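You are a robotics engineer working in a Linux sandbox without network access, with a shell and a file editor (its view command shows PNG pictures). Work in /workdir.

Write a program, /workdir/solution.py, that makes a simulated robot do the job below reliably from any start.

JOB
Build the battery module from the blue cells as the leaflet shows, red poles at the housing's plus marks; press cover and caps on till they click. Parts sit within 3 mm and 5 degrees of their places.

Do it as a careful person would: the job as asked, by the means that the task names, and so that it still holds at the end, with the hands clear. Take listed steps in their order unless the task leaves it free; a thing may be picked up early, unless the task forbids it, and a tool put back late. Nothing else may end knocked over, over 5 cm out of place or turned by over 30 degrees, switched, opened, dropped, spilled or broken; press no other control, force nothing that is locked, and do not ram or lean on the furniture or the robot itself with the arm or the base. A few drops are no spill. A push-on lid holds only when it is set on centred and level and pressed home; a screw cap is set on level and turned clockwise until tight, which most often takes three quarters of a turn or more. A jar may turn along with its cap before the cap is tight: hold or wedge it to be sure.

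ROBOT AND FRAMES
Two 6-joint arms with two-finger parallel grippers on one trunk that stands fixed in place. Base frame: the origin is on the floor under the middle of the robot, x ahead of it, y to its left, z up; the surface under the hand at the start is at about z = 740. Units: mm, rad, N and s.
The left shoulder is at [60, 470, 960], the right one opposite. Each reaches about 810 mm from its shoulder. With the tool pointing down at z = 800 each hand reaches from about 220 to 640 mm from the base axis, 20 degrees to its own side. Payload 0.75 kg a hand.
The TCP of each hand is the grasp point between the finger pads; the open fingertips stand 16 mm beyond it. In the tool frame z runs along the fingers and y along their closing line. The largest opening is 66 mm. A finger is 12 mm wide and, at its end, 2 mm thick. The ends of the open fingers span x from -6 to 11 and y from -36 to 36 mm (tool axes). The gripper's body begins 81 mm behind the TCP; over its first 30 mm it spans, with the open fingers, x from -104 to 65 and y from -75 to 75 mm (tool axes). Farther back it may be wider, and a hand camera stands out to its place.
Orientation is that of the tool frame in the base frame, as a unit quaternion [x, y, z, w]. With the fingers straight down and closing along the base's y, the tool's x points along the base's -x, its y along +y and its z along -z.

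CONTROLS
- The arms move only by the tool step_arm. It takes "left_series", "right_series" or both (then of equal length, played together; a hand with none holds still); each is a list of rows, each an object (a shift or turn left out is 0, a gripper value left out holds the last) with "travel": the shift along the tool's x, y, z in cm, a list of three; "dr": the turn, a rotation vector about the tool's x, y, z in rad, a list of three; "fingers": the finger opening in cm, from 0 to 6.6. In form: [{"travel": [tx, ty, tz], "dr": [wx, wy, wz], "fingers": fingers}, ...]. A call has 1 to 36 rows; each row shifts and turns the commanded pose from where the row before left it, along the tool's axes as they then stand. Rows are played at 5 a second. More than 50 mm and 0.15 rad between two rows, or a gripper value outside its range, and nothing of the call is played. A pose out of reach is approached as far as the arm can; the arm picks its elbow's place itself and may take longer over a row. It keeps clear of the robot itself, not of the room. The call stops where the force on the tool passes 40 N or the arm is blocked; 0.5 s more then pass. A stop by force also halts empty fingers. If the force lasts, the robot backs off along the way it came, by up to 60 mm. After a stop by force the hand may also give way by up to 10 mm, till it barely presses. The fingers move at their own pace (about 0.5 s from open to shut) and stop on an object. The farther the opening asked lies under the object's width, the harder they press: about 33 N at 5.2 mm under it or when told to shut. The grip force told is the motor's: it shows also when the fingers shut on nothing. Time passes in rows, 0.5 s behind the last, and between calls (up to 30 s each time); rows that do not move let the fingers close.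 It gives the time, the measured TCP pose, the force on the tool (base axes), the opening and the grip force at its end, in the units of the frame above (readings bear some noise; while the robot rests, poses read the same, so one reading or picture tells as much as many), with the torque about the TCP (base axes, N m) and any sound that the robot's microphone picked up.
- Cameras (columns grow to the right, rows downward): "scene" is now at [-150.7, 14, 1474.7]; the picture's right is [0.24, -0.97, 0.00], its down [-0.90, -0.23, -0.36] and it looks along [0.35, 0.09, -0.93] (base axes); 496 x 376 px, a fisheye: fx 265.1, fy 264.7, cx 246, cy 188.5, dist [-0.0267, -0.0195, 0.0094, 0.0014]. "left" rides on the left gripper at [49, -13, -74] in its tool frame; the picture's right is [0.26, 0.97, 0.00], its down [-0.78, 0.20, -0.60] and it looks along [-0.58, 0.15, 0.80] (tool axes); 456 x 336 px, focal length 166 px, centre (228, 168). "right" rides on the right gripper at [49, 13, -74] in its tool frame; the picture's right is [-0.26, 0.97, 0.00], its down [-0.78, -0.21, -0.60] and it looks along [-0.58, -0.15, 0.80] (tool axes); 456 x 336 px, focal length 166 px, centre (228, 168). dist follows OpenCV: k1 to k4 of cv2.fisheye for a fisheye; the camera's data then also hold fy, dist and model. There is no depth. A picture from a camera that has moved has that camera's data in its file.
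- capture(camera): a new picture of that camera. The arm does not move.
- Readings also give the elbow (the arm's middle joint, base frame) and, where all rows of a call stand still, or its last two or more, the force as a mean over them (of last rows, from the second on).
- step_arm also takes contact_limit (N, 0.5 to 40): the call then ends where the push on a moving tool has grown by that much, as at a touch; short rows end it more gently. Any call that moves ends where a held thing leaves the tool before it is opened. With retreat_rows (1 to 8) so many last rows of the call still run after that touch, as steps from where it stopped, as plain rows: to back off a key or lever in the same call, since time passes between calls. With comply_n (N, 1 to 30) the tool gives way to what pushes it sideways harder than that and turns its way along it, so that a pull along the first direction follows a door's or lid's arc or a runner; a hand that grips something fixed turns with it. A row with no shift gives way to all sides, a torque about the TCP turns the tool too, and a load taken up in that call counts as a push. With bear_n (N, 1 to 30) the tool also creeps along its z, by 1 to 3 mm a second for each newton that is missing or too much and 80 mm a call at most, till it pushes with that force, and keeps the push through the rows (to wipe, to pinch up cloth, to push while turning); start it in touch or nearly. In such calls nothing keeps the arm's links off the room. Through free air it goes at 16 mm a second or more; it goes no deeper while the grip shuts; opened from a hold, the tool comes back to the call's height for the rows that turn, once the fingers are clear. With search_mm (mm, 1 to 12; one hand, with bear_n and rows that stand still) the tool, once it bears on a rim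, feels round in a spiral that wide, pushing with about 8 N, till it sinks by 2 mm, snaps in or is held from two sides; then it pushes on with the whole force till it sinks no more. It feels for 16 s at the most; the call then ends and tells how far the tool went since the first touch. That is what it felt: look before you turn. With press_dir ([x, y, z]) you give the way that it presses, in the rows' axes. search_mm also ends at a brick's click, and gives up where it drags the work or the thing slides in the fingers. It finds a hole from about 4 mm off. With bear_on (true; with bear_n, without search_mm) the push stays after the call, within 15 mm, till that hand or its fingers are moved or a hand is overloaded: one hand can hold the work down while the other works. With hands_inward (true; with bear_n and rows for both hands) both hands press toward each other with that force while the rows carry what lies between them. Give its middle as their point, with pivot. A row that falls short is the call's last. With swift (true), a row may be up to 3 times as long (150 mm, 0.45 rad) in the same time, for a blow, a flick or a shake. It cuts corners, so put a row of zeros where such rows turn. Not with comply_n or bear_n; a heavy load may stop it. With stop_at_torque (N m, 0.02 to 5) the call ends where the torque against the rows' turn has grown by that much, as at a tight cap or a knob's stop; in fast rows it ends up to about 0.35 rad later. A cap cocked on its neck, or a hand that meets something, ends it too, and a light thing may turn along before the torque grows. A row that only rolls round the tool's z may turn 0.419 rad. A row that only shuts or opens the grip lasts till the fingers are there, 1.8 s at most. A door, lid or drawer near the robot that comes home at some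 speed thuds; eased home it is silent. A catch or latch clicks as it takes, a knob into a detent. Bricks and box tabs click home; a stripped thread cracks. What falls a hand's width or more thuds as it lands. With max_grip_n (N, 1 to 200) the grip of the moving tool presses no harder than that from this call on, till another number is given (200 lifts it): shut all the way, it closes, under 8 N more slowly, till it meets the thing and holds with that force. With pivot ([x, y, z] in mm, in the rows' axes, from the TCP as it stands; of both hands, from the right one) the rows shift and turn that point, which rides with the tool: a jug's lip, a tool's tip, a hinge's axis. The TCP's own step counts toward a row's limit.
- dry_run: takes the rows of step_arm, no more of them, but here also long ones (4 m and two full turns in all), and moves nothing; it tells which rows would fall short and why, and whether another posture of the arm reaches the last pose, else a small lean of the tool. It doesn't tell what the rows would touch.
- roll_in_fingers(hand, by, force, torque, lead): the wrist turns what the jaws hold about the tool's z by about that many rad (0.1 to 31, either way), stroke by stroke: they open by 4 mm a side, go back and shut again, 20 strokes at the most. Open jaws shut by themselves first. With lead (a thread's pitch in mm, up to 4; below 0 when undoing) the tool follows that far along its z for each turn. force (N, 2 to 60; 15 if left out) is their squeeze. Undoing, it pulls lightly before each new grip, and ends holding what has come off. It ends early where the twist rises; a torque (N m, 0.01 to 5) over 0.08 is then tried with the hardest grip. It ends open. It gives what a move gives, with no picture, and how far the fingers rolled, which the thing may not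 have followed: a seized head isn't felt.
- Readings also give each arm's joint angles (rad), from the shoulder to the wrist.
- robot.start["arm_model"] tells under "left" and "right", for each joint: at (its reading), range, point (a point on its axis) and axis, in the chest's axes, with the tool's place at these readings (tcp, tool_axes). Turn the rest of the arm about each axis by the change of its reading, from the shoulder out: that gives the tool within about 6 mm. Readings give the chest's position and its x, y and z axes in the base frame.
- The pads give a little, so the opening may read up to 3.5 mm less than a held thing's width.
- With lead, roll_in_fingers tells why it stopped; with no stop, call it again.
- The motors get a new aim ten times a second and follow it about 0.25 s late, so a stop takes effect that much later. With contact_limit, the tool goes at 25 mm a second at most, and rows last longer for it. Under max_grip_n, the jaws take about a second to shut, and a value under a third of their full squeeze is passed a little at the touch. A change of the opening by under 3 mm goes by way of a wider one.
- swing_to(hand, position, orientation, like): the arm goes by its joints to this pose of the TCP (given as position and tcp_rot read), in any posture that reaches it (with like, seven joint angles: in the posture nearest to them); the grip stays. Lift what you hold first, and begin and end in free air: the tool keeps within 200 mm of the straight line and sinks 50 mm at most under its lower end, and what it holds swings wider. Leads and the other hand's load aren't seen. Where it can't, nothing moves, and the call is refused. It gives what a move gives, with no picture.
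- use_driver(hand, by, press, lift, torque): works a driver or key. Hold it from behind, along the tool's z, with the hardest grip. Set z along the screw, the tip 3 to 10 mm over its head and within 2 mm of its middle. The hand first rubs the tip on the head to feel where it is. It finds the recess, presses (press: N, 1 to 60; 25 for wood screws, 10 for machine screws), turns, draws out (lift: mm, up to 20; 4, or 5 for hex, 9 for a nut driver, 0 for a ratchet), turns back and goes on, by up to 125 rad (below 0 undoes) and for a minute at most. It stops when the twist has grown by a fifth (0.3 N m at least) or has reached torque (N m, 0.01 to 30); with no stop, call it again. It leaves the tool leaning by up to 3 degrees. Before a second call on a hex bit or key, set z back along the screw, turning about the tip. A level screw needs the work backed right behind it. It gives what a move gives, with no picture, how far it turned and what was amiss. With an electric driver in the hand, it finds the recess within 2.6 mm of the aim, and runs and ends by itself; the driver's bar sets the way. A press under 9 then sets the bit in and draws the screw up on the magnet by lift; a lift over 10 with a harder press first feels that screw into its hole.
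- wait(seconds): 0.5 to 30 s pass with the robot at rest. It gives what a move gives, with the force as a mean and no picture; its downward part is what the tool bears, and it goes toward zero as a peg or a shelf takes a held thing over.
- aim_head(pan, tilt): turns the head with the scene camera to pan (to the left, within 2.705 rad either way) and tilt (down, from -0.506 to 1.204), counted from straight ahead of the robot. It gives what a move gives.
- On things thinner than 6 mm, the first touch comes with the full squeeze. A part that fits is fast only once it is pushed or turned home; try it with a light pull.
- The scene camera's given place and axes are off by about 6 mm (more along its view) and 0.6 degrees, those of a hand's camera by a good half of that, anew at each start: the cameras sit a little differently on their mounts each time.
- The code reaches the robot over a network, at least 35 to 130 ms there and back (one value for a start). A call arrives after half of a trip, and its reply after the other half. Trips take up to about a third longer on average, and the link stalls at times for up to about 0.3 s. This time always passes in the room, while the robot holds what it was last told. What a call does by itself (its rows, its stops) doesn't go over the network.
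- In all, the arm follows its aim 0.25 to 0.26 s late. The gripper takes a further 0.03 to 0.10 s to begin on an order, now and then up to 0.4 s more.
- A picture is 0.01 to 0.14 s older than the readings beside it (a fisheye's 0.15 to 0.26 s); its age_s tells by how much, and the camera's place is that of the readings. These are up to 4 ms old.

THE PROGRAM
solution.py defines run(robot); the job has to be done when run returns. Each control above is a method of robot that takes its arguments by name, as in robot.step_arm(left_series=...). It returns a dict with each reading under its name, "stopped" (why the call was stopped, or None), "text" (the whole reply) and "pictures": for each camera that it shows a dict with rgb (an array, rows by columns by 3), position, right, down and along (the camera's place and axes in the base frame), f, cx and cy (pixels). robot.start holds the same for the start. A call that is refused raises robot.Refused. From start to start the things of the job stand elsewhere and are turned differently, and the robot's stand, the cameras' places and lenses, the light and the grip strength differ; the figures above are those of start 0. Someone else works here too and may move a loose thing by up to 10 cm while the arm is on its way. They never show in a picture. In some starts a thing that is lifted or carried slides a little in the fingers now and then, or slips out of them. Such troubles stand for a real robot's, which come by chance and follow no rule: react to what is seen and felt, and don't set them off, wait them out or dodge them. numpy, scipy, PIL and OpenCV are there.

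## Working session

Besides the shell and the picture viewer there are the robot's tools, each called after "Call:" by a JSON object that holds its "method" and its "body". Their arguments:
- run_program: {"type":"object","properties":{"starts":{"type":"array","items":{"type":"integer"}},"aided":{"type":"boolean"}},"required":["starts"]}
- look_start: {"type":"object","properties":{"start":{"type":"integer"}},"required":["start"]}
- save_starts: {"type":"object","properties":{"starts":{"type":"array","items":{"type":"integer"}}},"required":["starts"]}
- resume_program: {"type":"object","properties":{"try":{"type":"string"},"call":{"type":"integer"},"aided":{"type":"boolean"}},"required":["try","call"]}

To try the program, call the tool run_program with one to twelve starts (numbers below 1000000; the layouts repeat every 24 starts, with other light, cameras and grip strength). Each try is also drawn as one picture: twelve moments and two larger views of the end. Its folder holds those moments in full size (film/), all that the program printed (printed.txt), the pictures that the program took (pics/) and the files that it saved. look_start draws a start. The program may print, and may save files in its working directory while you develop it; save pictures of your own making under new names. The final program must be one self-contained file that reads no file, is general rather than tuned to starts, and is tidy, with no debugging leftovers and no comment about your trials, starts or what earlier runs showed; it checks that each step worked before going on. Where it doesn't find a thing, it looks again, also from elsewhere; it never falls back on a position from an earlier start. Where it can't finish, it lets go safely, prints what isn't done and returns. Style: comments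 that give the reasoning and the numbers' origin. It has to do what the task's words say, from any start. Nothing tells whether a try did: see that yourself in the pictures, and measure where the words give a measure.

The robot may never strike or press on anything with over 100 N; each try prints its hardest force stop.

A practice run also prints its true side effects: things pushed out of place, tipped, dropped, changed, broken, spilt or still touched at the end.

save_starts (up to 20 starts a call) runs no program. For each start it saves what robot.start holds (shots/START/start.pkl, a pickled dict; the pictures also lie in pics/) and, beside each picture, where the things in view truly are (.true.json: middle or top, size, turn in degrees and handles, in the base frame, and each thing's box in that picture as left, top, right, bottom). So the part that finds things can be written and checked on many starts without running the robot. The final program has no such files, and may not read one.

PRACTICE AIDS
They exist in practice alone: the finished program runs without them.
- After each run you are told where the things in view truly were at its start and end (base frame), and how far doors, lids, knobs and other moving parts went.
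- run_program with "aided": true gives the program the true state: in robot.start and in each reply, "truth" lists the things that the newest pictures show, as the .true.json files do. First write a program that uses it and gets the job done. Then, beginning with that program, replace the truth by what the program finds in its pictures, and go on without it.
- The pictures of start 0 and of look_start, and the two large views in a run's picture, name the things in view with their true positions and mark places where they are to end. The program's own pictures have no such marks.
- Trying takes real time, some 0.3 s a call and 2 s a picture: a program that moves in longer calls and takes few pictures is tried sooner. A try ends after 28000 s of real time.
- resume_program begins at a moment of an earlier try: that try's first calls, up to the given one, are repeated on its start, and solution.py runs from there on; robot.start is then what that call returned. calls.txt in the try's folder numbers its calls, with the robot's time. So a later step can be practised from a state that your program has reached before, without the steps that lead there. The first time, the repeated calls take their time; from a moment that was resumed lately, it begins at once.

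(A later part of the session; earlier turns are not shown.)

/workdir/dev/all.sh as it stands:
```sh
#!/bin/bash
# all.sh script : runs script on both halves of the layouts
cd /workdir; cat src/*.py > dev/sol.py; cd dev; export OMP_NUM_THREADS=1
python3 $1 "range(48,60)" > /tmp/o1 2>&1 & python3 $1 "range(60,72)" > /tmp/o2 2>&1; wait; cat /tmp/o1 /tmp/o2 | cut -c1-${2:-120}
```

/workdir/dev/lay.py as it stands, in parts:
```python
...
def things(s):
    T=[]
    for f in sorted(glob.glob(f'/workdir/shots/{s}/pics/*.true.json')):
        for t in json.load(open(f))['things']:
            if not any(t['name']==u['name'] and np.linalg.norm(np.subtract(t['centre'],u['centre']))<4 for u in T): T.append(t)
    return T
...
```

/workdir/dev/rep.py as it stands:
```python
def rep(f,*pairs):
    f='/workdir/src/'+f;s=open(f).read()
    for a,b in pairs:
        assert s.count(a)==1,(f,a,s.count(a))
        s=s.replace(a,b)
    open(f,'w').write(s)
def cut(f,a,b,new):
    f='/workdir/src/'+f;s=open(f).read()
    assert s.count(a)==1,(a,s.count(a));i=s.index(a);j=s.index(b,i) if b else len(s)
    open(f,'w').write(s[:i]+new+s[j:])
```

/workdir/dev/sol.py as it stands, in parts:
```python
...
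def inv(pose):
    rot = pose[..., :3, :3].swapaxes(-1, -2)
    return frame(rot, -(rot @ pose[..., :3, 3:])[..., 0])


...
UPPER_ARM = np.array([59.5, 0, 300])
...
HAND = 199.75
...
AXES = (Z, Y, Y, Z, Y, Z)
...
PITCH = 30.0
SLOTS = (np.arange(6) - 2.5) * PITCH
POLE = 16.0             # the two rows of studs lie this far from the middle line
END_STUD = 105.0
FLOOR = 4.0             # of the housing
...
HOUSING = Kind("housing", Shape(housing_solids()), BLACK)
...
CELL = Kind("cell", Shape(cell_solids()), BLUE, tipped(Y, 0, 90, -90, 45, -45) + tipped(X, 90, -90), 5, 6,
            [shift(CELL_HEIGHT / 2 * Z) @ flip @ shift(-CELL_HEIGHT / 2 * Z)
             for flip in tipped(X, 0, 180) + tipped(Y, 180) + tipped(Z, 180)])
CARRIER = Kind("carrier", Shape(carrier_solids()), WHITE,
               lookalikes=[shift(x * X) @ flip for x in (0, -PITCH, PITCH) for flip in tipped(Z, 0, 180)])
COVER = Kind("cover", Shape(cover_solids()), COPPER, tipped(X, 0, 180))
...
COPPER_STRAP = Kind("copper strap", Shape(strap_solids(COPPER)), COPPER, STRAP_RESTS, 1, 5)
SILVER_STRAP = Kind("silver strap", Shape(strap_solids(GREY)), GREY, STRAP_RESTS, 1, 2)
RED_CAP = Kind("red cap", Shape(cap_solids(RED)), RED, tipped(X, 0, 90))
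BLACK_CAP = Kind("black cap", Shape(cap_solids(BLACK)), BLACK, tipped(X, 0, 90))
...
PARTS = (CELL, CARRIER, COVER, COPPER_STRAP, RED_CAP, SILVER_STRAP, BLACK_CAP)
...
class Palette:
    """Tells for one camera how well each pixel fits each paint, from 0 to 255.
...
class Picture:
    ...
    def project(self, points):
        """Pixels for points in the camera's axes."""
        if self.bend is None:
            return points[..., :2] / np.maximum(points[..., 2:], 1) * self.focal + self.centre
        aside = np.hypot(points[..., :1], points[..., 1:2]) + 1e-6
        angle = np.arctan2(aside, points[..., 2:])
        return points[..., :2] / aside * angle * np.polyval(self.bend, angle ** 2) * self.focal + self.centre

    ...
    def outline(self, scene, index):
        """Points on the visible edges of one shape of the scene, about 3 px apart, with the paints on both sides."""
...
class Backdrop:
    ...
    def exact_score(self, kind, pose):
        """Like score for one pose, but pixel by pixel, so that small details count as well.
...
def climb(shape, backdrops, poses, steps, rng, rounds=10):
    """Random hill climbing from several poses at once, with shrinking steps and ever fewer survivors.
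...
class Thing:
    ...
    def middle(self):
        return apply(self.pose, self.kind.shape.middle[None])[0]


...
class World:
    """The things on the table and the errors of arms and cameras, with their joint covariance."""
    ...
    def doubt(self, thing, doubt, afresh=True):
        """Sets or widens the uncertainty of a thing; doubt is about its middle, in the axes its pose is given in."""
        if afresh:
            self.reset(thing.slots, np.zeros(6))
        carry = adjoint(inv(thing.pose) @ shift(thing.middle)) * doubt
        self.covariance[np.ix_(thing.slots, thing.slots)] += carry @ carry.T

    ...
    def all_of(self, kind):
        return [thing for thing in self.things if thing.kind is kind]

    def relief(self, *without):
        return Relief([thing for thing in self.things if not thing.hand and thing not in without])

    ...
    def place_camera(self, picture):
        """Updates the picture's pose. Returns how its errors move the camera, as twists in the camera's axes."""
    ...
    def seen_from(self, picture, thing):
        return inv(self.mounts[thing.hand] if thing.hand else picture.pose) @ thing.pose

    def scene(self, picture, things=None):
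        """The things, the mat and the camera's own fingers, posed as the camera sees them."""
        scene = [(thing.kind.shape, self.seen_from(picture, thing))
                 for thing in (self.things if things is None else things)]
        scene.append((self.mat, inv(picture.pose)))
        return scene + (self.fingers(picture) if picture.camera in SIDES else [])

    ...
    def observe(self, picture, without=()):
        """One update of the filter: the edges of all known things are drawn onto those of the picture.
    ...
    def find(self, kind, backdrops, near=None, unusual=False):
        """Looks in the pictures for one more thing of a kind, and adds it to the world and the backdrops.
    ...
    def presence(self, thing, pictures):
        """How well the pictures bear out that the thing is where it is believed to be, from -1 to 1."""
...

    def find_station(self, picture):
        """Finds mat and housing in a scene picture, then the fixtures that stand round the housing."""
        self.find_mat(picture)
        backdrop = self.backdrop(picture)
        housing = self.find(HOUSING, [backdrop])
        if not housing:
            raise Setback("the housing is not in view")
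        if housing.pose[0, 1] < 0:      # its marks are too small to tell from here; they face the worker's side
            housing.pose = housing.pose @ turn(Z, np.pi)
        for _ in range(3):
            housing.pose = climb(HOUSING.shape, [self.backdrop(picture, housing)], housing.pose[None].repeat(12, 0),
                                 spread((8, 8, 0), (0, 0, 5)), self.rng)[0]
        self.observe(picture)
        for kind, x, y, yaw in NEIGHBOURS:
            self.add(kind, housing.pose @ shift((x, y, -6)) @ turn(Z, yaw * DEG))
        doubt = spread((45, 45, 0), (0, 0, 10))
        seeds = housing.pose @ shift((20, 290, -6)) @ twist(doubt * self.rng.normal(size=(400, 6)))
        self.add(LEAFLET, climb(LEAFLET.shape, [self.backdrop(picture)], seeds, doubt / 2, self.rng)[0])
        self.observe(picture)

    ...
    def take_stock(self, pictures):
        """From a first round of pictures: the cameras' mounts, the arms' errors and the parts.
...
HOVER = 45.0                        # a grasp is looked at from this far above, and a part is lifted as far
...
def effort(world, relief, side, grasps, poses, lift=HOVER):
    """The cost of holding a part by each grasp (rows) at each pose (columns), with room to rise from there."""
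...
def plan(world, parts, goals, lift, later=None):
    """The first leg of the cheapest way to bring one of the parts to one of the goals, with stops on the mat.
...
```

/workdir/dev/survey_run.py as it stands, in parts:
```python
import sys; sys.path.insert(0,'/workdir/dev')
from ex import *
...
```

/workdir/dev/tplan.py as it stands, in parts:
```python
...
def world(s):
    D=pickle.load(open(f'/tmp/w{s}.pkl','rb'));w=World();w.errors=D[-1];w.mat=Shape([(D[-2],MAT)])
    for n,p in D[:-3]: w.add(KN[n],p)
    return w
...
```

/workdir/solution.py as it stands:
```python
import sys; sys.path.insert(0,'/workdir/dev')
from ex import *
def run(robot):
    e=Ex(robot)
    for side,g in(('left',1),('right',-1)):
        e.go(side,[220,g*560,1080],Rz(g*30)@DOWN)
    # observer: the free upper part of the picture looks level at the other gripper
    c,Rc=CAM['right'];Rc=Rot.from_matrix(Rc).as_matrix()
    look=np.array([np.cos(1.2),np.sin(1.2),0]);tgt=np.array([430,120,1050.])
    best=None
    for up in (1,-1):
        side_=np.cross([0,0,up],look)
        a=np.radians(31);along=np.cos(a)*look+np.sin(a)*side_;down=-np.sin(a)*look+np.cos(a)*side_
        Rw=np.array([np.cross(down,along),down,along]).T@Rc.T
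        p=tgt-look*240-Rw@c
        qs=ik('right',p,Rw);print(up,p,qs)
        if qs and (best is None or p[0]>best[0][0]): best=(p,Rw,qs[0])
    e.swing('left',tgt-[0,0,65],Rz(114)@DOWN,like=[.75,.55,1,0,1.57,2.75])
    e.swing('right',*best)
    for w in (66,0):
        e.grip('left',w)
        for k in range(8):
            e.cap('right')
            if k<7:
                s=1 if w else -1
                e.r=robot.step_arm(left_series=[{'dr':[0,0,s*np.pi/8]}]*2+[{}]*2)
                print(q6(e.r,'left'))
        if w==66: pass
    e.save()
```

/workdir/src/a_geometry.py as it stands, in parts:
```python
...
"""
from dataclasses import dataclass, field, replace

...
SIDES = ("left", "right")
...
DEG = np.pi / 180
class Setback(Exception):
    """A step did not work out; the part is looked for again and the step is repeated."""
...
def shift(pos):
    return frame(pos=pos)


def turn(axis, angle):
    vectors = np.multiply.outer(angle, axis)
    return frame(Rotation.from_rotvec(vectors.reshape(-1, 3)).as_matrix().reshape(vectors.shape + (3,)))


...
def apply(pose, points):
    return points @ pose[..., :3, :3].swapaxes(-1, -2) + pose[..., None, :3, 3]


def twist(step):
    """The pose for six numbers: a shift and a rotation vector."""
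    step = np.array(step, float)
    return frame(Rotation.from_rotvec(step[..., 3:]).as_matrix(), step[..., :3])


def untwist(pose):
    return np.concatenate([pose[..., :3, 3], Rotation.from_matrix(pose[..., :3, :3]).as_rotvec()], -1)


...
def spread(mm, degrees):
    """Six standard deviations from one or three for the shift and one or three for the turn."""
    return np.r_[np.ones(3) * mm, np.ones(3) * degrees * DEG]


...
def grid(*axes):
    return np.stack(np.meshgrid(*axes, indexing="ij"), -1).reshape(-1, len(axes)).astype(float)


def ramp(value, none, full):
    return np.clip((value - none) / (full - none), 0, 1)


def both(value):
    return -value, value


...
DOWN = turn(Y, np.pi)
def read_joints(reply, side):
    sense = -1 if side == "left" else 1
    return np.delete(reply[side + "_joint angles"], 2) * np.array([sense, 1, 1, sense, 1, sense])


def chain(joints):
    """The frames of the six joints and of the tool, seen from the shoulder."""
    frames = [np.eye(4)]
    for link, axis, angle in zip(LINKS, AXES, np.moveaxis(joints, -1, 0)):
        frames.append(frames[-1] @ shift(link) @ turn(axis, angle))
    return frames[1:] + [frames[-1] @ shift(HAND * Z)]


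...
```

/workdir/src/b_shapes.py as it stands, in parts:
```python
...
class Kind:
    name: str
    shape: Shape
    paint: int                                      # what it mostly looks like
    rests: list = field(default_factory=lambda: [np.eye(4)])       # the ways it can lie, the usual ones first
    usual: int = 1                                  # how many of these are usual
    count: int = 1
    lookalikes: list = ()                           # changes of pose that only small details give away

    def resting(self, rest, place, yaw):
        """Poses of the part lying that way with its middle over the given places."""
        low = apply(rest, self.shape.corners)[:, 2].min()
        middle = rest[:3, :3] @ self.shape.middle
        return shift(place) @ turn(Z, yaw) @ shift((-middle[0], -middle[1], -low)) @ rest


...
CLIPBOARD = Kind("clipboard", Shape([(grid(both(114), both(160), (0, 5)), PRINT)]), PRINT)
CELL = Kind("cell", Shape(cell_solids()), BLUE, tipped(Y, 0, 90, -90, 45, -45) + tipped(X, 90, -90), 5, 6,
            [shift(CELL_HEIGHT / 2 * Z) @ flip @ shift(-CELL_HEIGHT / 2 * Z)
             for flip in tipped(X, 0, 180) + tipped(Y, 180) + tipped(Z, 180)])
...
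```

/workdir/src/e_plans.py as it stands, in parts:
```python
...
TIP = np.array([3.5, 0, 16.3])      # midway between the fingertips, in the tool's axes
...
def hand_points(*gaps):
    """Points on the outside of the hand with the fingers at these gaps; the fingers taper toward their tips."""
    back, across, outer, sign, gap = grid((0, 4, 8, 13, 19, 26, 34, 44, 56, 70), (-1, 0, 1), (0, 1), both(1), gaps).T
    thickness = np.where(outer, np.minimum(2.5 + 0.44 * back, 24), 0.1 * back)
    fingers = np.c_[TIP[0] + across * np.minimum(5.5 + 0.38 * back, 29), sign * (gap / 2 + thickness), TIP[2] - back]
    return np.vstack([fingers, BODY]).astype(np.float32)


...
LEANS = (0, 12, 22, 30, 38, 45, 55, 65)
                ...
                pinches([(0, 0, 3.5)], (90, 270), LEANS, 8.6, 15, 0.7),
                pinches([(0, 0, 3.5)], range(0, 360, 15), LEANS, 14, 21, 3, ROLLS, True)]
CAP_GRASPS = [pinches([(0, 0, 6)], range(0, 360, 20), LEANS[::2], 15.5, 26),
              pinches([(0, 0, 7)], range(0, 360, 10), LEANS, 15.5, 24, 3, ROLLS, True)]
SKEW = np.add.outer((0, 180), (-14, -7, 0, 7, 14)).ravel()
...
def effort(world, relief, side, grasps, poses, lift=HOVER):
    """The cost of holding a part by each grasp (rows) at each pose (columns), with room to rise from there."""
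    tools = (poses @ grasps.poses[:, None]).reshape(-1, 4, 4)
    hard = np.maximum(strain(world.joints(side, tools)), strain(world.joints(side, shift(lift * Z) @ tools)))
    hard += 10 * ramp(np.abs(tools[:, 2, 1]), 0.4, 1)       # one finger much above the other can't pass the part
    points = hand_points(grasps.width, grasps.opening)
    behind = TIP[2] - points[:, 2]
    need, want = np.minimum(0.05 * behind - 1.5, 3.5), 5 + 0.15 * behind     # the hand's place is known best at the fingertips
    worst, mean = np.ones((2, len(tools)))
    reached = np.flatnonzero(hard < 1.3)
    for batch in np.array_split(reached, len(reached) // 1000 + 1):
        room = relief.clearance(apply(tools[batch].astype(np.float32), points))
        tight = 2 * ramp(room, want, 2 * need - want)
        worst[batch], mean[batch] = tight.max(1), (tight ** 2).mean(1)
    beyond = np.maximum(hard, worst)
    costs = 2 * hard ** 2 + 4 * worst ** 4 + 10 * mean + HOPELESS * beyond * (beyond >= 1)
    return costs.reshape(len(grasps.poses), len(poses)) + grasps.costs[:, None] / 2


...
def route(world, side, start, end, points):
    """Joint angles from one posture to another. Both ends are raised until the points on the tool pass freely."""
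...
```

```bash
cd /workdir/dev; python3 - <<'E'
from rep import *
rep('e_plans.py',('''    behind = TIP[2] - points[:, 2]
    need, want = np.minimum(0.05 * behind - 1.5, 3.5), 5 + 0.15 * behind     # the hand's place is known best at the fingertips
''','''    wanted = 5 + 0.15 * (TIP[2] - points[:, 2])             # the hand's place is known best at the fingertips
'''),("tight = 2 * ramp(room, want, 2 * need - want)","tight = np.clip((wanted - room) / (wanted + 1), 0, 2)"),("4 * worst ** 4","8 * worst ** 6"),
("range(0, 360, 15), LEANS, 14","range(0, 360, 10), range(0, 70, 5), 14"),("range(0, 360, 10), LEANS, 15.5","range(0, 360, 10), range(0, 70, 5), 15.5"))
E
cd ..; cat > src/f_arms.py <<'E'


# ----------------------------------------------------------------------------------------------------------------- arms
# A joint comes to rest off its command: by SAG for each N m of weight, and short by its friction. Both were fitted to
# readings, with these masses (link, place, kg), and are added to the rows in advance.

MASSES = ((1, 0.7 * UPPER_ARM, 0.79), (2, 105 * Z, 0.32), (3, -45 * Z, 0.41), (4, 40 * Z, 0.115), (5, (-10, 0, 95), 0.65))
SAG = np.array([0, 2.5, 3.7, 12, 10, 0]) / 1000
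FRICTION = np.array([6.5, 1, 5.5, 1.5, 1.5, 4.5]) / 1000
LOAD_FRICTION = np.array([0, 1.4, 0, 0, 0, 0]) / 1000
BRISK, GENTLE, CREEP = 36.0, 14.0, 4.0      # mm a row; 300 mm count as 1 rad


def torques(joints, load):
    frames, total = chain(joints), np.zeros(joints.shape)
    for last, place, mass in MASSES + ((5, HAND * Z, load),):
        centre = apply(frames[last], np.array([place], float))[..., 0, :]
        for joint in range(last + 1):
            moment = np.cross(centre - frames[joint][..., :3, 3], -9.81e-3 * mass * Z)
            total[..., joint] += (frames[joint][..., :3, :3] @ AXES[joint] * moment).sum(-1)
    return total


def eased(length):
    """Stations along a way of so many full rows, with a soft start and a softer end."""
    for count in range(1, 99):
        speeds = np.minimum(1, np.minimum(np.arange(1, count + 1) / 2.5, np.arange(count, 0, -1) / 4))
        if speeds.sum() >= length:
            return np.cumsum(speeds) * length / speeds.sum()


class Arm:
    """Moves one arm in true poses: the world's estimate of its errors and its sag and friction are allowed for."""

    def __init__(self, robot, world, side):
        self.robot, self.world, self.side = robot, world, side
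        self.reply, self.palette = robot.start, Palette()
        self.held, self.friction = None, np.ones(6)
        self.aim = self.command(self.joints, 0)

    @property
    def joints(self):
        return read_joints(self.reply, self.side)

    @property
    def tool(self):
        return self.world.tool(self.side, self.joints)

    @property
    def gap(self):
        return self.reply[self.side + "_finger_gap"]

    def command(self, joints, ways):
        """What to command for the joints to arrive at these angles, each coming from the given way (-1 to 1)."""
        weight = torques(joints, self.held.kind.mass if self.held else 0)
        return joints - SAG * weight + ways * self.friction * (FRICTION + LOAD_FRICTION * np.abs(weight))

    def call(self, rows, **options):
        self.reply = self.robot.step_arm(**{self.side + "_series": rows}, **options)
        return self.reply["stopped"]

    def play(self, path, pace, opening=None, **options):
        """Follows joint angles in rows. Returns why a call was stopped, if one was."""
        path = np.vstack([self.joints, path])
        tools = chain(path)[-1]
        steps = untwist(inv(tools[:-1]) @ tools[1:])
        lengths = np.maximum(np.linalg.norm(steps[:, :3], axis=1), 300 * np.linalg.norm(steps[:, 3:], axis=1)) / pace
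        marks = np.r_[0, np.cumsum(lengths + 1e-9)]
        calls = int(marks[-1] / 30) + 1
        for number in range(calls):
            stations = number * marks[-1] / calls + eased(marks[-1] / calls)
            targets = np.array([np.interp(stations, marks, angles) for angles in path.T]).T
            # A joint that has less than 1.5 mrad to go is left in the middle of its friction, where it stays put.
            ways = [np.zeros(6)]
            for change in np.diff(targets, axis=0, prepend=self.joints[None]):
                ways.append(np.clip(ways[-1] + change / 0.0015, -1, 1))
            aims = np.vstack([self.aim, self.command(targets, np.array(ways[1:]))])
            tools = chain(aims)[-1]
            rows = [{"travel": (step[:3] / 10).tolist(), "dr": step[3:].tolist()}
                    for step in untwist(inv(tools[:-1]) @ tools[1:])] + [{}]
            if opening is not None:
                rows[0]["fingers"] = opening / 10
            stopped = self.call(rows, **options)
            self.aim, self.miss, self.way = aims[-1], self.joints - targets[-1], ways[-1]
            if stopped:
                self.aim = self.command(self.joints, 0)
                return stopped
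        return None

    def learn(self):
        """After a free move: what is left of the miss lies in the believed command or in the friction."""
        self.aim = self.aim + 0.5 * self.miss * np.abs(self.way)
        self.friction = np.clip(self.friction - 0.08 * self.miss * self.way / (FRICTION + 4 * LOAD_FRICTION), 0.4, 2)

    def line(self, pose):
        start = self.tool
        return self.world.joints(self.side, start @ twist(np.outer(np.arange(1, 13) / 12, untwist(inv(start) @ pose))))

    def move(self, path, pace=GENTLE, opening=None):
        """A move through free air."""
        stopped = self.play(path, pace, opening)
        if stopped:
            raise Setback(f"the {self.side} arm was stopped: {stopped}")
        self.learn()

    def off(self, pose, points):
        """How far points that ride on the tool are from where this pose of it would have them."""
        return apply(self.tool, points) - apply(pose, points)

    def settle(self, pose, points, within, pace=GENTLE):
        """Goes straight to a pose, and again while the points miss; each call scatters anew by about 0.6 mm."""
        for _ in range(4):
            if np.linalg.norm(self.off(pose, points) / within, axis=1).max() < 1:
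                return
            self.move(self.line(pose), pace)

    def travel(self, pose, opening=None):
        points = hand_points(self.gap, self.gap if opening is None else opening)
        if self.held:
            points = np.vstack([points, apply(self.held.pose, self.held.kind.shape.spots[::4])])
        self.move(route(self.world, self.side, self.joints, self.world.joints(self.side, pose), points)[1:], BRISK, opening)

    def grip(self, opening):
        self.call([{"fingers": opening / 10}, {}])

    def capture(self):
        data = self.robot.capture(camera=self.side)["pictures"][self.side]
        picture = Picture(self.side, data, self.palette, self.reply)
        self.world.place_camera(picture)
        return picture
E
python3 - <<'E'
import sys;sys.path.insert(0,'/workdir/dev')
from rep import *
rep('b_shapes.py',('''    lookalikes: list = ()  ''','''    mass: float = 0.0                               # kg, where the arm notices it
    lookalikes: list = ()  '''),("-90), 5, 6,\n","-90), 5, 6, 0.25,\n"))
E
grep -n "def rows" -A10 dev/kin.py; cd dev; ./all.sh tplan.py 330 | grep -E '!!|:[0-9][0-9]|Err'
```

```text
9:def rows(p0,R0,p1,R1,step=45,ang=0.14):
10-    rv=Rot.from_matrix(R0.T@R1).as_rotvec()
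11-    n=int(max(1,np.ceil(np.linalg.norm(p1-p0)/step),np.ceil(np.linalg.norm(rv)/ang)))
12-    out=[];R=R0
13-    for i in range(n):
14-        out.append({'travel':[float(x) for x in R.T@(p1-p0)/n/10],'dr':[float(x) for x in rv/n]})
15-        R=R@Rot.from_rotvec(rv/n).as_matrix()
16-    return out
17-def fk_model(m,q,chest=np.array([0,0,960.])):
18-    R=np.eye(3);t=np.zeros(3)
19-    for i in range(7):
48 [435. 106.] 39s [black cap[788. 322.] 170 l~:181!!] l12 l0 l12 l0 l12 ll12 r30 l12 l12 l12 r38 r30 l55x l~l12 r30 l38 l~:181!!black cap[788. 322. 750.]
50 [487. -45.] 10s r55 l38 lr12 l38 lxr12 l~r30:17 r12 r30 r12 r12 r22 r12x l30 r45 r12 r38 r22
55 [449.   3.] 11s l12 l22 l45x l12 lr12 l~lr12:17 rr0 r30 r22 r12 r22 r12 l38 r12 r22 l0 r0
57 [487. -51.] 13s [copper strap[607. -16.] 154 r~:12] l22 l38 lr12 l38 lr22 lxr12 r0 r30 r22 r12 r22 r22 l22 r12 r12 l22 lr0
58 [531.   4.] 11s l22 l38 l65x l30 lr45 l~lr22:22 rr30 l30 r55x r30 r38 r22 rxl12 r22 r~r38 l22 r55
59 [488. -46.] 11s [copper strap[575.  18.] 10 r~:16] l22 l38 lr12 l30 l45 lxr12 r12 r30 r22 r12 r22 r~r12 r38 r12 r12 l22 r22
65 [497. -52.] 11s [silver strap[614. -42.] 10 rx:8] l22 l38 r55x l30 r38 l~lr12:16 r12 r30 r22 r12 r22 r12 l12 r12 r12 r22 r0
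66 [482. -44.] 12s l22 l38 lr12 l30 lxr12 l~r12 r12 r30 r12 r12 r22x r~r12:15 l12 r12 r12 r38 r55
68 [443. 105.] 11s l12 l0 l12 l0 l0 l~l30:16 r30 l12 l12 r30 r38 r45x l12 l~l12 r30 l22 l22
69 [495. 158.] 12s [silver strap[589. 113.] 109 l:6] l12 l0 l12 l0 l0 l12 l~l0:18 l12 l12 rxl12 rxl12 rxl12 l12 r55x rl0 l22 l22
71 [487.  44.] 11s [copper strap[603.  -9.] 143 rx:11] l12 l22 l30 l22 ll22 lxr22 l22 l12 r38 r30 r38 none l12 r22 r30 rl0 r22
```

```bash
cd /workdir; cat > src/g_job.py <<'E'


# ------------------------------------------------------------------------------------------------------------- the job

def hand_pose(side, x, y, z, yaw, lean):
    """A pose given for the left hand, mirrored for the right one."""
    sign = 1 if side == "left" else -1
    return shift((x, sign * y, z)) @ turn(Z, sign * yaw * DEG) @ turn(Y, -lean * DEG) @ DOWN


PARKED = (220, 560, 1080, 30, 0)
# Views that between them show the whole mat from two sides or more, and turn every joint so that its zero can be told.
TOUR = ((370, 140, 980, -15, 8), (330, 110, 970, -125, -5), (470, 250, 980, -90, 10), (520, 110, 980, -50, 28),
        (600, 230, 1020, -15, 22), (560, 330, 1020, 110, -8), (540, 450, 1020, 0, 0), (350, 400, 990, 20, -12),
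        (300, 300, 990, -140, -15))
FINGERTIPS = TIP + grid([0], both(10), [0])


@dataclass(eq=False)
class Step:
    """One part of the leaflet, at its place in the housing's axes."""
    kind: Kind
    place: tuple
    yaws: tuple                 # degrees; all of these are right
    entry: float                # how far above its place it first meets the module
    part: Thing = None

    @property
    def lift(self):
        return 112 if self.kind is CELL else 25     # a cell has to pass over the studs of the others


def leaflet():
    """Cells 1, 3 and 5 red pole forward, 2, 4 and 6 the other way; the straps then join all six in a row."""
    steps = [Step(CELL, (SLOTS[slot], 0, FLOOR), (180 * (slot % 2),), 45) for slot in (0, 2, 4, 1, 3, 5)]
    steps.append(Step(CARRIER, (0, 0, 94), (0,), 11))
    steps += [Step(COPPER_STRAP, (x, POLE, 98.7), (0, 180), 6.5) for x in (-60, 0, 60)]
    steps += [Step(COPPER_STRAP, (x, -POLE, 98.7), (0, 180), 6.5) for x in both(30)]
    steps += [Step(SILVER_STRAP, (x, -POLE, 98.7), (0, 180), 13.5) for x in both(90)]
    steps.append(Step(COVER, (0, 0, 98), (0, 180), 10))
    return steps + [Step(kind, (x, -POLE, 100.7), tuple(range(0, 360, 20)), 11.5)
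                    for kind, x in zip((RED_CAP, BLACK_CAP), both(END_STUD))]


class Job:
    def __init__(self, robot):
        self.robot, self.world, self.palette = robot, World(), Palette()
        self.arms = {side: Arm(robot, self.world, side) for side in SIDES}
        self.steps = leaflet()

    # ---- looking

    def park(self, side):
        arm, pose = self.arms[side], hand_pose(side, *PARKED)
        if np.abs(arm.off(pose, FINGERTIPS)).max() > 40:
            arm.travel(pose)

    def use(self, side):
        """Only one arm is over the table at a time."""
        self.park(SIDES[side == "left"])
        return self.arms[side]

    def overview(self):
        for side in SIDES:
            self.park(side)
        picture = Picture("scene", self.robot.capture(camera="scene")["pictures"]["scene"], self.palette, None)
        self.world.place_camera(picture)
        return picture

    def tour(self):
        for side in SIDES:
            arm = self.use(side)
            for view in TOUR:
                arm.travel(hand_pose(side, *view), 66)
                yield arm.capture()

    def survey(self):
        self.robot.aim_head(pan=0.05, tilt=0.85)
        picture = self.overview()
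        self.world.find_station(picture)
        self.world.take_stock([picture, *self.tour()])

    def look(self, arm, part):
        """Measures a part, and all else in view, with the hand's camera. Returns whether the part is there."""
        world, picture = self.world, arm.capture()
        world.doubt(part, spread(1, 1.5), afresh=False)
        for thing in world.things:
            if thing.kind in PARTS:
                world.doubt(thing, spread((0.1, 0.1, 0.02), (0.03, 0.03, 0.1)), afresh=False)
        world.reacquire(part, picture)
        world.observe(picture)
        return world.presence(part, [picture]) > 0.2

    # ---- where parts belong

    def places(self, step):
        """The poses at which a step's part may end."""
        housing = self.world.all_of(HOUSING)[0].pose
        pose = shift(step.place)
        studs = [apply(inv(housing) @ done.part.pose, np.array(points, float)) for done in self.steps if done.part
                 for points in {CELL: [grid([0], both(POLE), [96])], CARRIER: [grid(both(END_STUD), [-POLE], [10])]}.get(done.kind, [])]
        if step.kind is not CELL:
            holes = {CARRIER: grid(SLOTS, both(POLE)), COVER: grid(both(END_STUD), [-POLE])}.get(
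                step.kind, grid(both(PITCH / 2), [0]) if step.kind.count > 1 else np.zeros((1, 2)))
            if studs:
                studs = np.vstack(studs)[:, :2]
                misses = studs[None] - (holes + step.place[:2])[:, None]
                misses = misses[np.arange(len(holes)), np.linalg.norm(misses, axis=2).argmin(1)]
                if np.abs(misses).max() < 6:
                    rows = np.vstack([[(1, 0, -y), (0, 1, x)] for x, y in holes])
                    x, y, yaw = np.linalg.lstsq(rows, misses.ravel(), rcond=None)[0]
                    pose = pose @ shift((x, y, 0)) @ turn(Z, yaw)
        return housing @ pose @ turn(Z, np.array(step.yaws) * DEG)

    # ---- handling

    def pick(self, leg):
        arm, part, grasp = self.use(leg.side), leg.part, leg.grasp.poses[0]
        planned = part.pose @ grasp
        arm.travel(shift(HOVER * Z) @ planned, leg.grasp.opening)
        if not self.look(arm, part):
            self.world.things.remove(part)
            raise Setback(f"the {part.kind.name} is not where it was")
        if np.abs(apply(part.pose @ grasp, FINGERTIPS) - apply(planned, FINGERTIPS)).max() > 6:
            raise Setback(f"the {part.kind.name} has moved")
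        arm.settle(shift(HOVER * Z) @ part.pose @ grasp, FINGERTIPS, 3)
        arm.settle(part.pose @ grasp, FINGERTIPS, (1.5, 1.5, 0.8))
        arm.grip(0)
        # The jaws centre the part and square it to their faces; along the faces it stays as it lay.
        slip = untwist(inv(arm.tool) @ part.pose @ grasp) * (1, 0, 1, 0, 1, 0)
        part.pose, part.hand, arm.held = twist(slip) @ inv(grasp), arm.side, part
        self.world.doubt(part, spread((1, 0.5, 1), (1.5, 3, 1.5)))
        if abs(arm.gap - leg.grasp.width + 1) > 5:
            raise Setback(f"the fingers shut to {arm.gap:.1f} mm, not on the {part.kind.name}")
        arm.move(arm.line(shift(HOVER * Z) @ arm.tool))
        self.check_hold(arm)
        return arm

    def check_hold(self, arm):
        if not self.look(arm, arm.held):
            raise Setback(f"the {arm.held.kind.name} is not in the hand")

    def let_go(self, arm, opening):
        """Opens the fingers, rises, and looks at the part where it stays."""
        part, tool = arm.held, arm.tool
        part.pose, part.hand, arm.held = tool @ part.pose, None, None
        self.world.doubt(part, spread(1, 1.5))
        arm.grip(opening)
        arm.move(arm.line(shift(HOVER * Z) @ tool))
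        return self.look(arm, part)

    def put_down(self, arm, leg):
        part = arm.held
        arm.travel(shift(HOVER * Z) @ leg.stop @ inv(part.pose))
        self.check_hold(arm)
        arm.settle(shift(0.5 * Z) @ leg.stop @ inv(part.pose), apply(part.pose, part.kind.shape.corners), (3, 3, 1.2))
        self.let_go(arm, leg.grasp.opening)

    def build_in(self, arm, leg, step):
        world, part = self.world, arm.held
        held = replace(leg.grasp, poses=inv(part.pose)[None])
        choice = effort(world, world.relief(), arm.side, held, self.places(step), step.lift)[0].argmin()

        def above(height):
            return shift(height * Z) @ self.places(step)[choice] @ inv(part.pose)

        def foot():
            corners = part.kind.shape.solids[0]
            return apply(part.pose, corners[corners[:, 2] <= corners[:, 2].min()])

        arm.travel(above(step.lift))
        self.check_hold(arm)
        arm.settle(above(step.lift), foot(), 2)
        arm.settle(above(step.entry + 4), foot(), 1.5)
        self.check_hold(arm)
        arm.settle(above(step.entry + 4), foot(), (0.5, 0.5, 1.5))
        for height in (step.entry - 12, -1) if step.kind is CELL else (-2,):
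            arm.play(arm.line(above(height)), GENTLE if height == -1 else CREEP)
            print("   down", height, arm.off(above(0), foot()).mean(0).round(1))
            if arm.off(above(max(height, 0)), foot())[:, 2].mean() > 2.5:
                print("   SEARCH")
                arm.call([{}], bear_n=8, search_mm=4, press_dir=(-arm.tool[2, :3]).tolist())
                arm.aim = arm.command(arm.joints, 0)
                print("   down", height, arm.off(above(0), foot()).mean(0).round(1), arm.reply["text"][:300])
        if step.kind in (COVER, RED_CAP, BLACK_CAP):
            arm.call([{}] * 8, bear_n=20, press_dir=(-arm.tool[2, :3]).tolist())
            arm.aim = arm.command(arm.joints, 0)
            print("   pressed", arm.off(above(0), foot()).mean(0).round(1), arm.reply["text"][:300])
        self.let_go(arm, leg.grasp.opening)
        error = untwist(inv(self.places(step)[choice]) @ part.pose)
        print("   RESULT", part.kind.name, error[:3].round(1), (error[3:] / DEG).round(1))
        step.part, part.built_in = part, True

    def do(self, step):
        for _ in range(6):
            parts = [part for part in self.world.all_of(step.kind) if not part.built_in]
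            try:
                leg = plan(self.world, parts, self.places(step), step.lift)
                print("LEG", step.kind.name, leg.part.middle.round(), leg.side, round(leg.cost, 1), leg.stop is not None,
                      leg.grasp.rough, leg.grasp.poses[0][:3, 1:3].T.round(2).tolist())
                arm = self.pick(leg)
                if leg.stop is None:
                    return self.build_in(arm, leg, step)
                self.put_down(arm, leg)
            except Setback as setback:
                print("SETBACK", setback)
                for arm in self.arms.values():
                    if arm.held:
                        self.let_go(arm, 66)


def run(robot):
    job = Job(robot)
    job.survey()
    for step in job.steps:
        job.do(step)
    for side in SIDES:
        job.park(side)
E
python3 - <<'E'
import sys;sys.path.insert(0,'/workdir/dev')
from rep import *
rep('d_world.py',('''    def find_station''','''    def reacquire(self, thing, picture):
        """Edges pull a thing in only from about 3 mm away; if its paints fit much better farther off, it goes there."""
        shape, pose = thing.kind.shape, picture.pose @ self.seen_from(picture, thing)
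        backdrop = self.backdrop(picture, thing, (apply(pose, shape.middle[None])[0], shape.radius + 15))
        found = climb(shape, [backdrop], pose[None].repeat(6, 0), spread(4, 7), self.rng, 8)[0]
        (before, area, _), (after, _, _) = (backdrop.exact_score(thing.kind, guess) for guess in (pose, found))
        if after > before + 0.3 * area + 20:
            thing.pose = thing.pose @ inv(pose) @ found
            self.doubt(thing, spread(3, 5))

    def find_station'''))
E
cat > dev/tail.py <<'E'


# ---- dev only
import time, pickle, os
np.set_printoptions(precision=2, suppress=True, linewidth=200)
_log = open('trace.txt', 'w', buffering=1); _print = print; _n = [0]; _job = [None]; _calls = [0]
def print(*a):
    _print(*a); _print(*a, file=_log)
def _t(*a): _print(*a, file=_log)
def _wrap(cls, name, after):
    f = getattr(cls, name)
    def g(self, *a, **k):
        r = f(self, *a, **k); after(self, r, *a, **k); return r
    setattr(cls, name, g)
def _call(s, r, rows, **o):
    txt = s.reply['text']; i = txt.lower().find('sound')
    _t(f"    call t{s.reply['time_s']:.0f} {s.side[0]} n{len(rows)} {o or ''} gap{s.gap:.1f} F{np.round(s.reply[s.side+'_ft_force']).astype(int)} {r or ''} {[k+':'+str(v) for k,v in s.reply.items() if k not in _keys and k not in ('truth','stopped','text','pictures')] or ''}")
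_wrap(Arm, 'call', _call)
def _play(s, r, path, pace, *a, **k):
    e = s.tool[:3, 3] - s.world.tool(s.side, path[-1])[:3, 3]
    _t(f"      miss {e.round(1)} q {(s.miss*1e3).round(1)} way {s.way.round(1)} fr {s.friction.round(1)}")
_wrap(Arm, 'play', _play)
def _overlay(w, p, k=2):
    im = cv2.resize(p.rgb, None, fx=k, fy=k, interpolation=cv2.INTER_CUBIC); sc = w.scene(p)
    for i in range(len(w.things)):
        for u in p.project(apply(sc[i][1], p.outline(sc, i)[0])): cv2.circle(im, tuple(np.round(((u+.5)*k-.5)*4).astype(int)), 3, (255, 255, 0), -1, cv2.LINE_AA, 2)
    return im
_obs = World.observe
def _observe(s, p, *a, **k):
    before = {t: (t.pose if t.hand else inv(p.pose) @ t.pose) for t in s.things}; cam = p.pose
    r = _obs(s, p, *a, **k); s.last = p, r, before, cam; return r
World.observe = _observe
def _look(s, r, arm, part, *a, **k):
    p, ag, before, cam = s.world.last; _n[0] += 1
    d = untwist(inv(before[part]) @ (part.pose if part.hand else inv(p.pose) @ part.pose)); c = untwist(inv(cam) @ p.pose)
    _t(f"    look#{_n[0]} {part.kind.name} held={bool(part.hand)} ok={r} pres {s.world.presence(part,[p]):.2f} agree {ag.get(part,-1):.2f} d {d[:3].round(1)} {(d[3:]/DEG).round(1)} cam {c[:3].round(1)} {(c[3:]/DEG).round(1)}")
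    cv2.imwrite(f'look{_n[0]:03d}.jpg', _overlay(s.world, p)[..., ::-1], [cv2.IMWRITE_JPEG_QUALITY, 85])
_wrap(Job, 'look', _look)
def _survey(s, r):
    print('SURVEY', [(k.name[:6], len(s.world.all_of(k))) for k in PARTS if len(s.world.all_of(k)) != k.count], s.world.things[0].middle.round(), 'cpu %.0f' % time.process_time())
_wrap(Job, 'survey', _survey)
_run = run
def run(robot):
    global _keys
    _keys = set(robot.start)
    _run(robot); print('END cpu %.0f' % time.process_time())
E
sed -i 's/^from dataclasses/from dataclasses/' src/a_geometry.py; cat build.sh; echo 'import os; os.environ["OMP_NUM_THREADS"]=os.environ["OPENBLAS_NUM_THREADS"]="1"' > dev/head.py; cat > build.sh <<'E'
#!/bin/bash
# build.sh [tail]: concatenates src/*.py (and a dev-only tail) into solution.py
cd /workdir; cat src/*.py > dev/sol.py
if [ -n "$1" ]; then cat dev/head.py src/*.py "$@" > solution.py; else cat src/*.py > solution.py; fi
python3 -m pyflakes solution.py 2>/dev/null | grep -v "unable to detect" | head; python3 -c "import ast;ast.parse(open('solution.py').read())"
E
./build.sh dev/tail.py
```

```text
#!/bin/bash
# build.sh [tail]: concatenates src/*.py (and a dev-only tail) into solution.py
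cd /workdir; cat src/*.py > dev/sol.py; cat src/*.py $1 > solution.py
```

Call:
{"method": "run_program", "body": {"starts": [72,76], "aided": true}}

```text
start 72: the program crashed; ended at 641 s after 357 calls; force stops 0; side effects: none; picture: runs/013_start72/film.png
truly, at the start (base frame, mm): blue cell middle [395.0, 269.0, 794.0], turned -140.0 degrees; blue cell middle [400.0, 365.0, 797.0], turned 28.0 degrees; blue cell middle [345.0, 490.0, 797.0], turned 90.0 degrees; blue cell middle [529.0, 227.0, 791.0], turned -114.0 degrees; blue cell middle [485.0, 405.0, 797.0], turned 90.0 degrees; blue cell middle [637.0, 462.0, 791.0], turned -175.0 degrees; busbar carrier middle [474.0, -289.0, 760.0], turned -9.0 degrees; copper strap middle [419.0, -342.0, 745.0], turned -74.0 degrees; copper strap middle [450.0, -103.0, 745.0], turned -71.0 degrees; copper strap middle [295.0, 60.0, 745.0], turned 172.0 degrees; copper strap middle [291.0, 20.0, 745.0], turned 158.0 degrees; copper strap middle [320.0, 233.0, 745.0], turned -69.0 degrees; silver strap middle [347.0, -30.0, 745.0], turned -95.0 degrees; busbar cover middle [274.0, -326.0, 748.0], turned 98.0 degrees; red pole cap middle [524.0, 114.0, 750.0], turned 73.0 degrees; black pole cap middle [399.0, -89.0, 750.0], turned 105.0 degrees
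truly, at the end (base frame, mm): blue cell middle [435.0, 24.0, 801.0], turned 90.0 degrees; blue cell middle [436.0, 115.0, 801.0], turned -90.0 degrees; blue cell middle [436.0, 175.0, 801.0], turned -90.0 degrees; blue cell middle [435.0, 55.0, 801.0], turned -89.0 degrees; blue cell middle [435.0, 145.0, 801.0], turned 91.0 degrees; blue cell middle [436.0, 85.0, 801.0], turned 90.0 degrees; busbar carrier middle [435.0, 100.0, 849.0], turned -91.0 degrees; copper strap middle [419.0, 129.0, 850.0], turned -89.0 degrees; copper strap middle [419.0, 70.0, 850.0], turned -92.0 degrees; copper strap middle [450.0, 40.0, 850.0], turned 89.0 degrees; silver strap middle [420.0, 189.0, 850.0], turned -90.0 degrees; silver strap middle [418.0, 10.0, 850.0], turned 87.0 degrees; busbar cover middle [274.0, -326.0, 748.0], turned 98.0 degrees; red pole cap middle [524.0, 114.0, 750.0], turned 73.0 degrees; black pole cap middle [399.0, -89.0, 750.0], turned 105.0 degrees; module housing middle [435.0, 100.0, 793.0], turned -90.0 degrees
3]]
LEG cell [304.  97. 790.] left 2.0 False False [[-0.0, -1.0, 0.0], [-0.37, 0.0, -0.93]]
   down 33 [-0.4  1.5 33.2]
   down -1 [-0.5  0.3  0.4]
   RESULT cell [-4.7  1.3  1.1] [ 0.5  3.1 -0.4]
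LEG carrier [ 480. -287.  761.] right 3.3 False False [[-0.0, -1.0, 0.0], [-0.5, 0.0, -0.87]]
   down -2 [0.4 0.6 1.2]
   RESULT carrier [0.  0.5 0.8] [ 0.1  0.2 -0.2]
LEG copper strap [297.  21. 745.] left 1.7 False False [[0.0, 1.0, 0.0], [0.0, 0.0, -1.0]]
   down -2 [ 0.9 -0.4 -0.1]
   RESULT copper strap [-0.5  0.9 -1. ] [-0.   0.5  0.8]
LEG copper strap [300.  60. 745.] left 0.9 False False [[-0.0, -1.0, 0.0], [0.21, -0.0, -0.98]]
   down -2 [ 1.9 -1.2  0.6]
   RESULT copper strap [0.6 1.5 1.1] [ 0.2  0.2 -0.3]
LEG copper strap [325. 234. 745.] left 0.9 False False [[0.0, 1.0, 0.0], [0.21, 0.0, -0.98]]
   down -2 [-0.3 -0.3 -1.9]
   RESULT copper strap [ 0.7  0.4 -1.9] [ 0.3 -0.4 -0.1]
LEG copper strap [ 426. -341.  745.] right 2.9 False False [[-0.0, -1.0, 0.0], [-0.71, 0.0, -0.71]]
   down -2 [-0.5  1.   0.2]
   RESULT copper strap [ 0.4 -0.6  0.1] [ 0.8  0.2 -0.3]
LEG copper strap [ 457. -101.  745.] right 1.6 False False [[0.0, 1.0, 0.0], [-0.5, 0.0, -0.87]]
   down -2 [-0.3  1.1  0.1]
   RESULT copper strap [-1.  -0.   1.2] [ 0.8  0.5 -1.4]
LEG silver strap [352. -29. 745.] left 2.5 False False [[0.0, 1.0, 0.0], [0.0, 0.0, -1.0]]
   down -2 [0.6 1.  2.1]
   RESULT silver strap [-0.4  0.6  1.6] [ 0.7  2.3 -0.5]
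LEG silver strap [585.  56. 745.] left 4.6 False False [[-0.0, -1.0, 0.0], [0.62, -0.0, -0.79]]
SETBACK the silver strap is not in the hand
LEG silver strap [423.  10. 867.] left 0.5 False False [[-0.0, -1.0, 0.0], [0.21, -0.0, -0.98]]
SETBACK the silver strap is not where it was
Traceback (most recent call last):
  File "solution.py", line 1630, in run
    _run(robot); print('END cpu %.0f' % time.process_time())
    ~~~~^^^^^^^
  File "solution.py", line 1582, in run
    job.do(step)
    ~~~~~~^^^^^^
  File "solution.py", line 1564, in do
    leg = plan(self.world, parts, self.places(step), step.lift)
  File "solution.py", line 1177, in plan
    holds = [(side, grasps) for side in SIDES for grasps in GRASPS[parts[0].kind]]
                                                                   ~~~~~^^^
IndexError: list index out of range

start 76: the program crashed; ended at 342 s after 184 calls; force stops 0; side effects: none; picture: runs/013_start76/film.png
truly, at the start (base frame, mm): blue cell middle [345.0, 220.0, 797.0], turned -90.0 degrees; blue cell middle [360.0, 270.0, 797.0], turned -99.0 degrees; blue cell middle [407.0, 456.0, 791.0], turned 139.0 degrees; blue cell middle [485.0, 220.0, 797.0], turned -90.0 degrees; blue cell middle [586.0, 285.0, 791.0], turned 51.0 degrees; blue cell middle [581.0, 416.0, 791.0], turned -33.0 degrees; busbar carrier middle [411.0, -397.0, 756.0], turned 178.0 degrees; copper strap middle [252.0, -353.0, 745.0], turned 70.0 degrees; copper strap middle [303.0, -153.0, 745.0], turned 42.0 degrees; copper strap middle [308.0, -248.0, 745.0], turned 111.0 degrees; copper strap middle [332.0, -79.0, 745.0], turned -141.0 degrees; copper strap middle [264.0, -54.0, 745.0], turned -78.0 degrees; silver strap middle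 [318.0, 123.0, 745.0], turned 149.0 degrees; silver strap middle [324.0, 17.0, 745.0], turned -16.0 degrees; busbar cover middle [395.0, -254.0, 748.0], turned 88.0 degrees; red pole cap middle [557.0, -112.0, 750.0], turned 30.0 degrees
truly, at the end (base frame, mm): blue cell middle [434.0, 46.0, 801.0], turned 90.0 degrees; blue cell middle [435.0, -44.0, 801.0], turned -89.0 degrees; blue cell middle [421.0, 559.0, 753.0], turned -115.0 degrees; blue cell middle [434.0, 76.0, 801.0], turned -89.0 degrees; blue cell middle [435.0, 15.0, 801.0], turned -90.0 degrees; blue cell middle [435.0, -14.0, 801.0], turned 91.0 degrees; busbar carrier middle [411.0, -397.0, 756.0], turned 178.0 degrees; copper strap middle [252.0, -353.0, 745.0], turned 70.0 degrees; copper strap middle [303.0, -153.0, 745.0], turned 42.0 degrees; copper strap middle [332.0, -79.0, 745.0], turned -141.0 degrees; copper strap middle [264.0, -54.0, 745.0], turned -78.0 degrees; busbar cover middle [395.0, -254.0, 748.0], turned 88.0 degrees; red pole cap middle [557.0, -112.0, 750.0], turned 30.0 degrees; module housing middle [435.0, 1.0, 793.0], turned -90.0 degrees; module leaflet middle [732.0, -48.0, 873.0], turned -100.0 degrees
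SURVEY [] [436.   0. 789.] cpu 25
LEG cell [409. 456. 790.] left 1.7 False False [[-0.0, -1.0, 0.0], [0.21, -0.0, -0.98]]
SETBACK the left arm was stopped: stopped in row 8 (left hand): the held thing left the tool; the commanded pose is now the measured one
LEG cell [439. 399. 906.] left 1.7 False False [[-0.0, -1.0, 0.0], [-0.0, 0.0, -1.0]]
SETBACK the cell is not where it was
LEG cell [487. 220. 796.] left 1.7 False False [[-0.0, -1.0, 0.0], [-0.0, 0.0, -1.0]]
   down 33 [ 0.3  0.2 33.2]
   down -1 [-0.1 -0.6  0.6]
   RESULT cell [-1.1  0.7  1.6] [1.  0.4 1.1]
LEG cell [588. 285. 791.] left 0.3 False False [[0.0, 1.0, 0.0], [0.37, 0.0, -0.93]]
   down 33 [-0.9  0.1 32.3]
   down -1 [-1.   0.   0.7]
   RESULT cell [-0.4 -2.8  1.6] [-1.3 -0.3 -0.9]
LEG cell [362. 270. 796.] left 0.7 False False [[-0.0, -1.0, 0.0], [0.5, -0.0, -0.87]]
   down 33 [-1.1 -2.6 32.4]
   down -1 [-0.7 -2.2  1.6]
   RESULT cell [2.3 0.2 1.2] [ 0.3 -1.4  0.9]
LEG cell [347. 220. 796.] left 0.9 False False [[0.0, 1.0, 0.0], [-0.21, 0.0, -0.98]]
   down 33 [-0.7 -0.6 32.5]
   down -1 [ 0.2 -0.9 -0.7]
   RESULT cell [ 0.5 -2.6  1.5] [-2.  -0.5 -0.7]
LEG cell [584. 415. 791.] left 3.6 False False [[-0.0, -1.0, 0.0], [-0.37, 0.0, -0.93]]
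   down 33 [-0.3 -0.4 32.4]
   down -1 [-0.5 -0.3 -0.3]
   RESULT cell [-0.3  0.5  0.7] [0.4 0.5 0.1]
Traceback (most recent call last):
  File "solution.py", line 1630, in run
    _run(robot); print('END cpu %.0f' % time.process_time())
    ~~~~^^^^^^^
  File "solution.py", line 1582, in run
    job.do(step)
    ~~~~~~^^^^^^
  File "solution.py", line 1564, in do
    leg = plan(self.world, parts, self.places(step), step.lift)
  File "solution.py", line 1177, in plan
    holds = [(side, grasps) for side in SIDES for grasps in GRASPS[parts[0].kind]]
                                                                   ~~~~~^^^
IndexError: list index out of range
```

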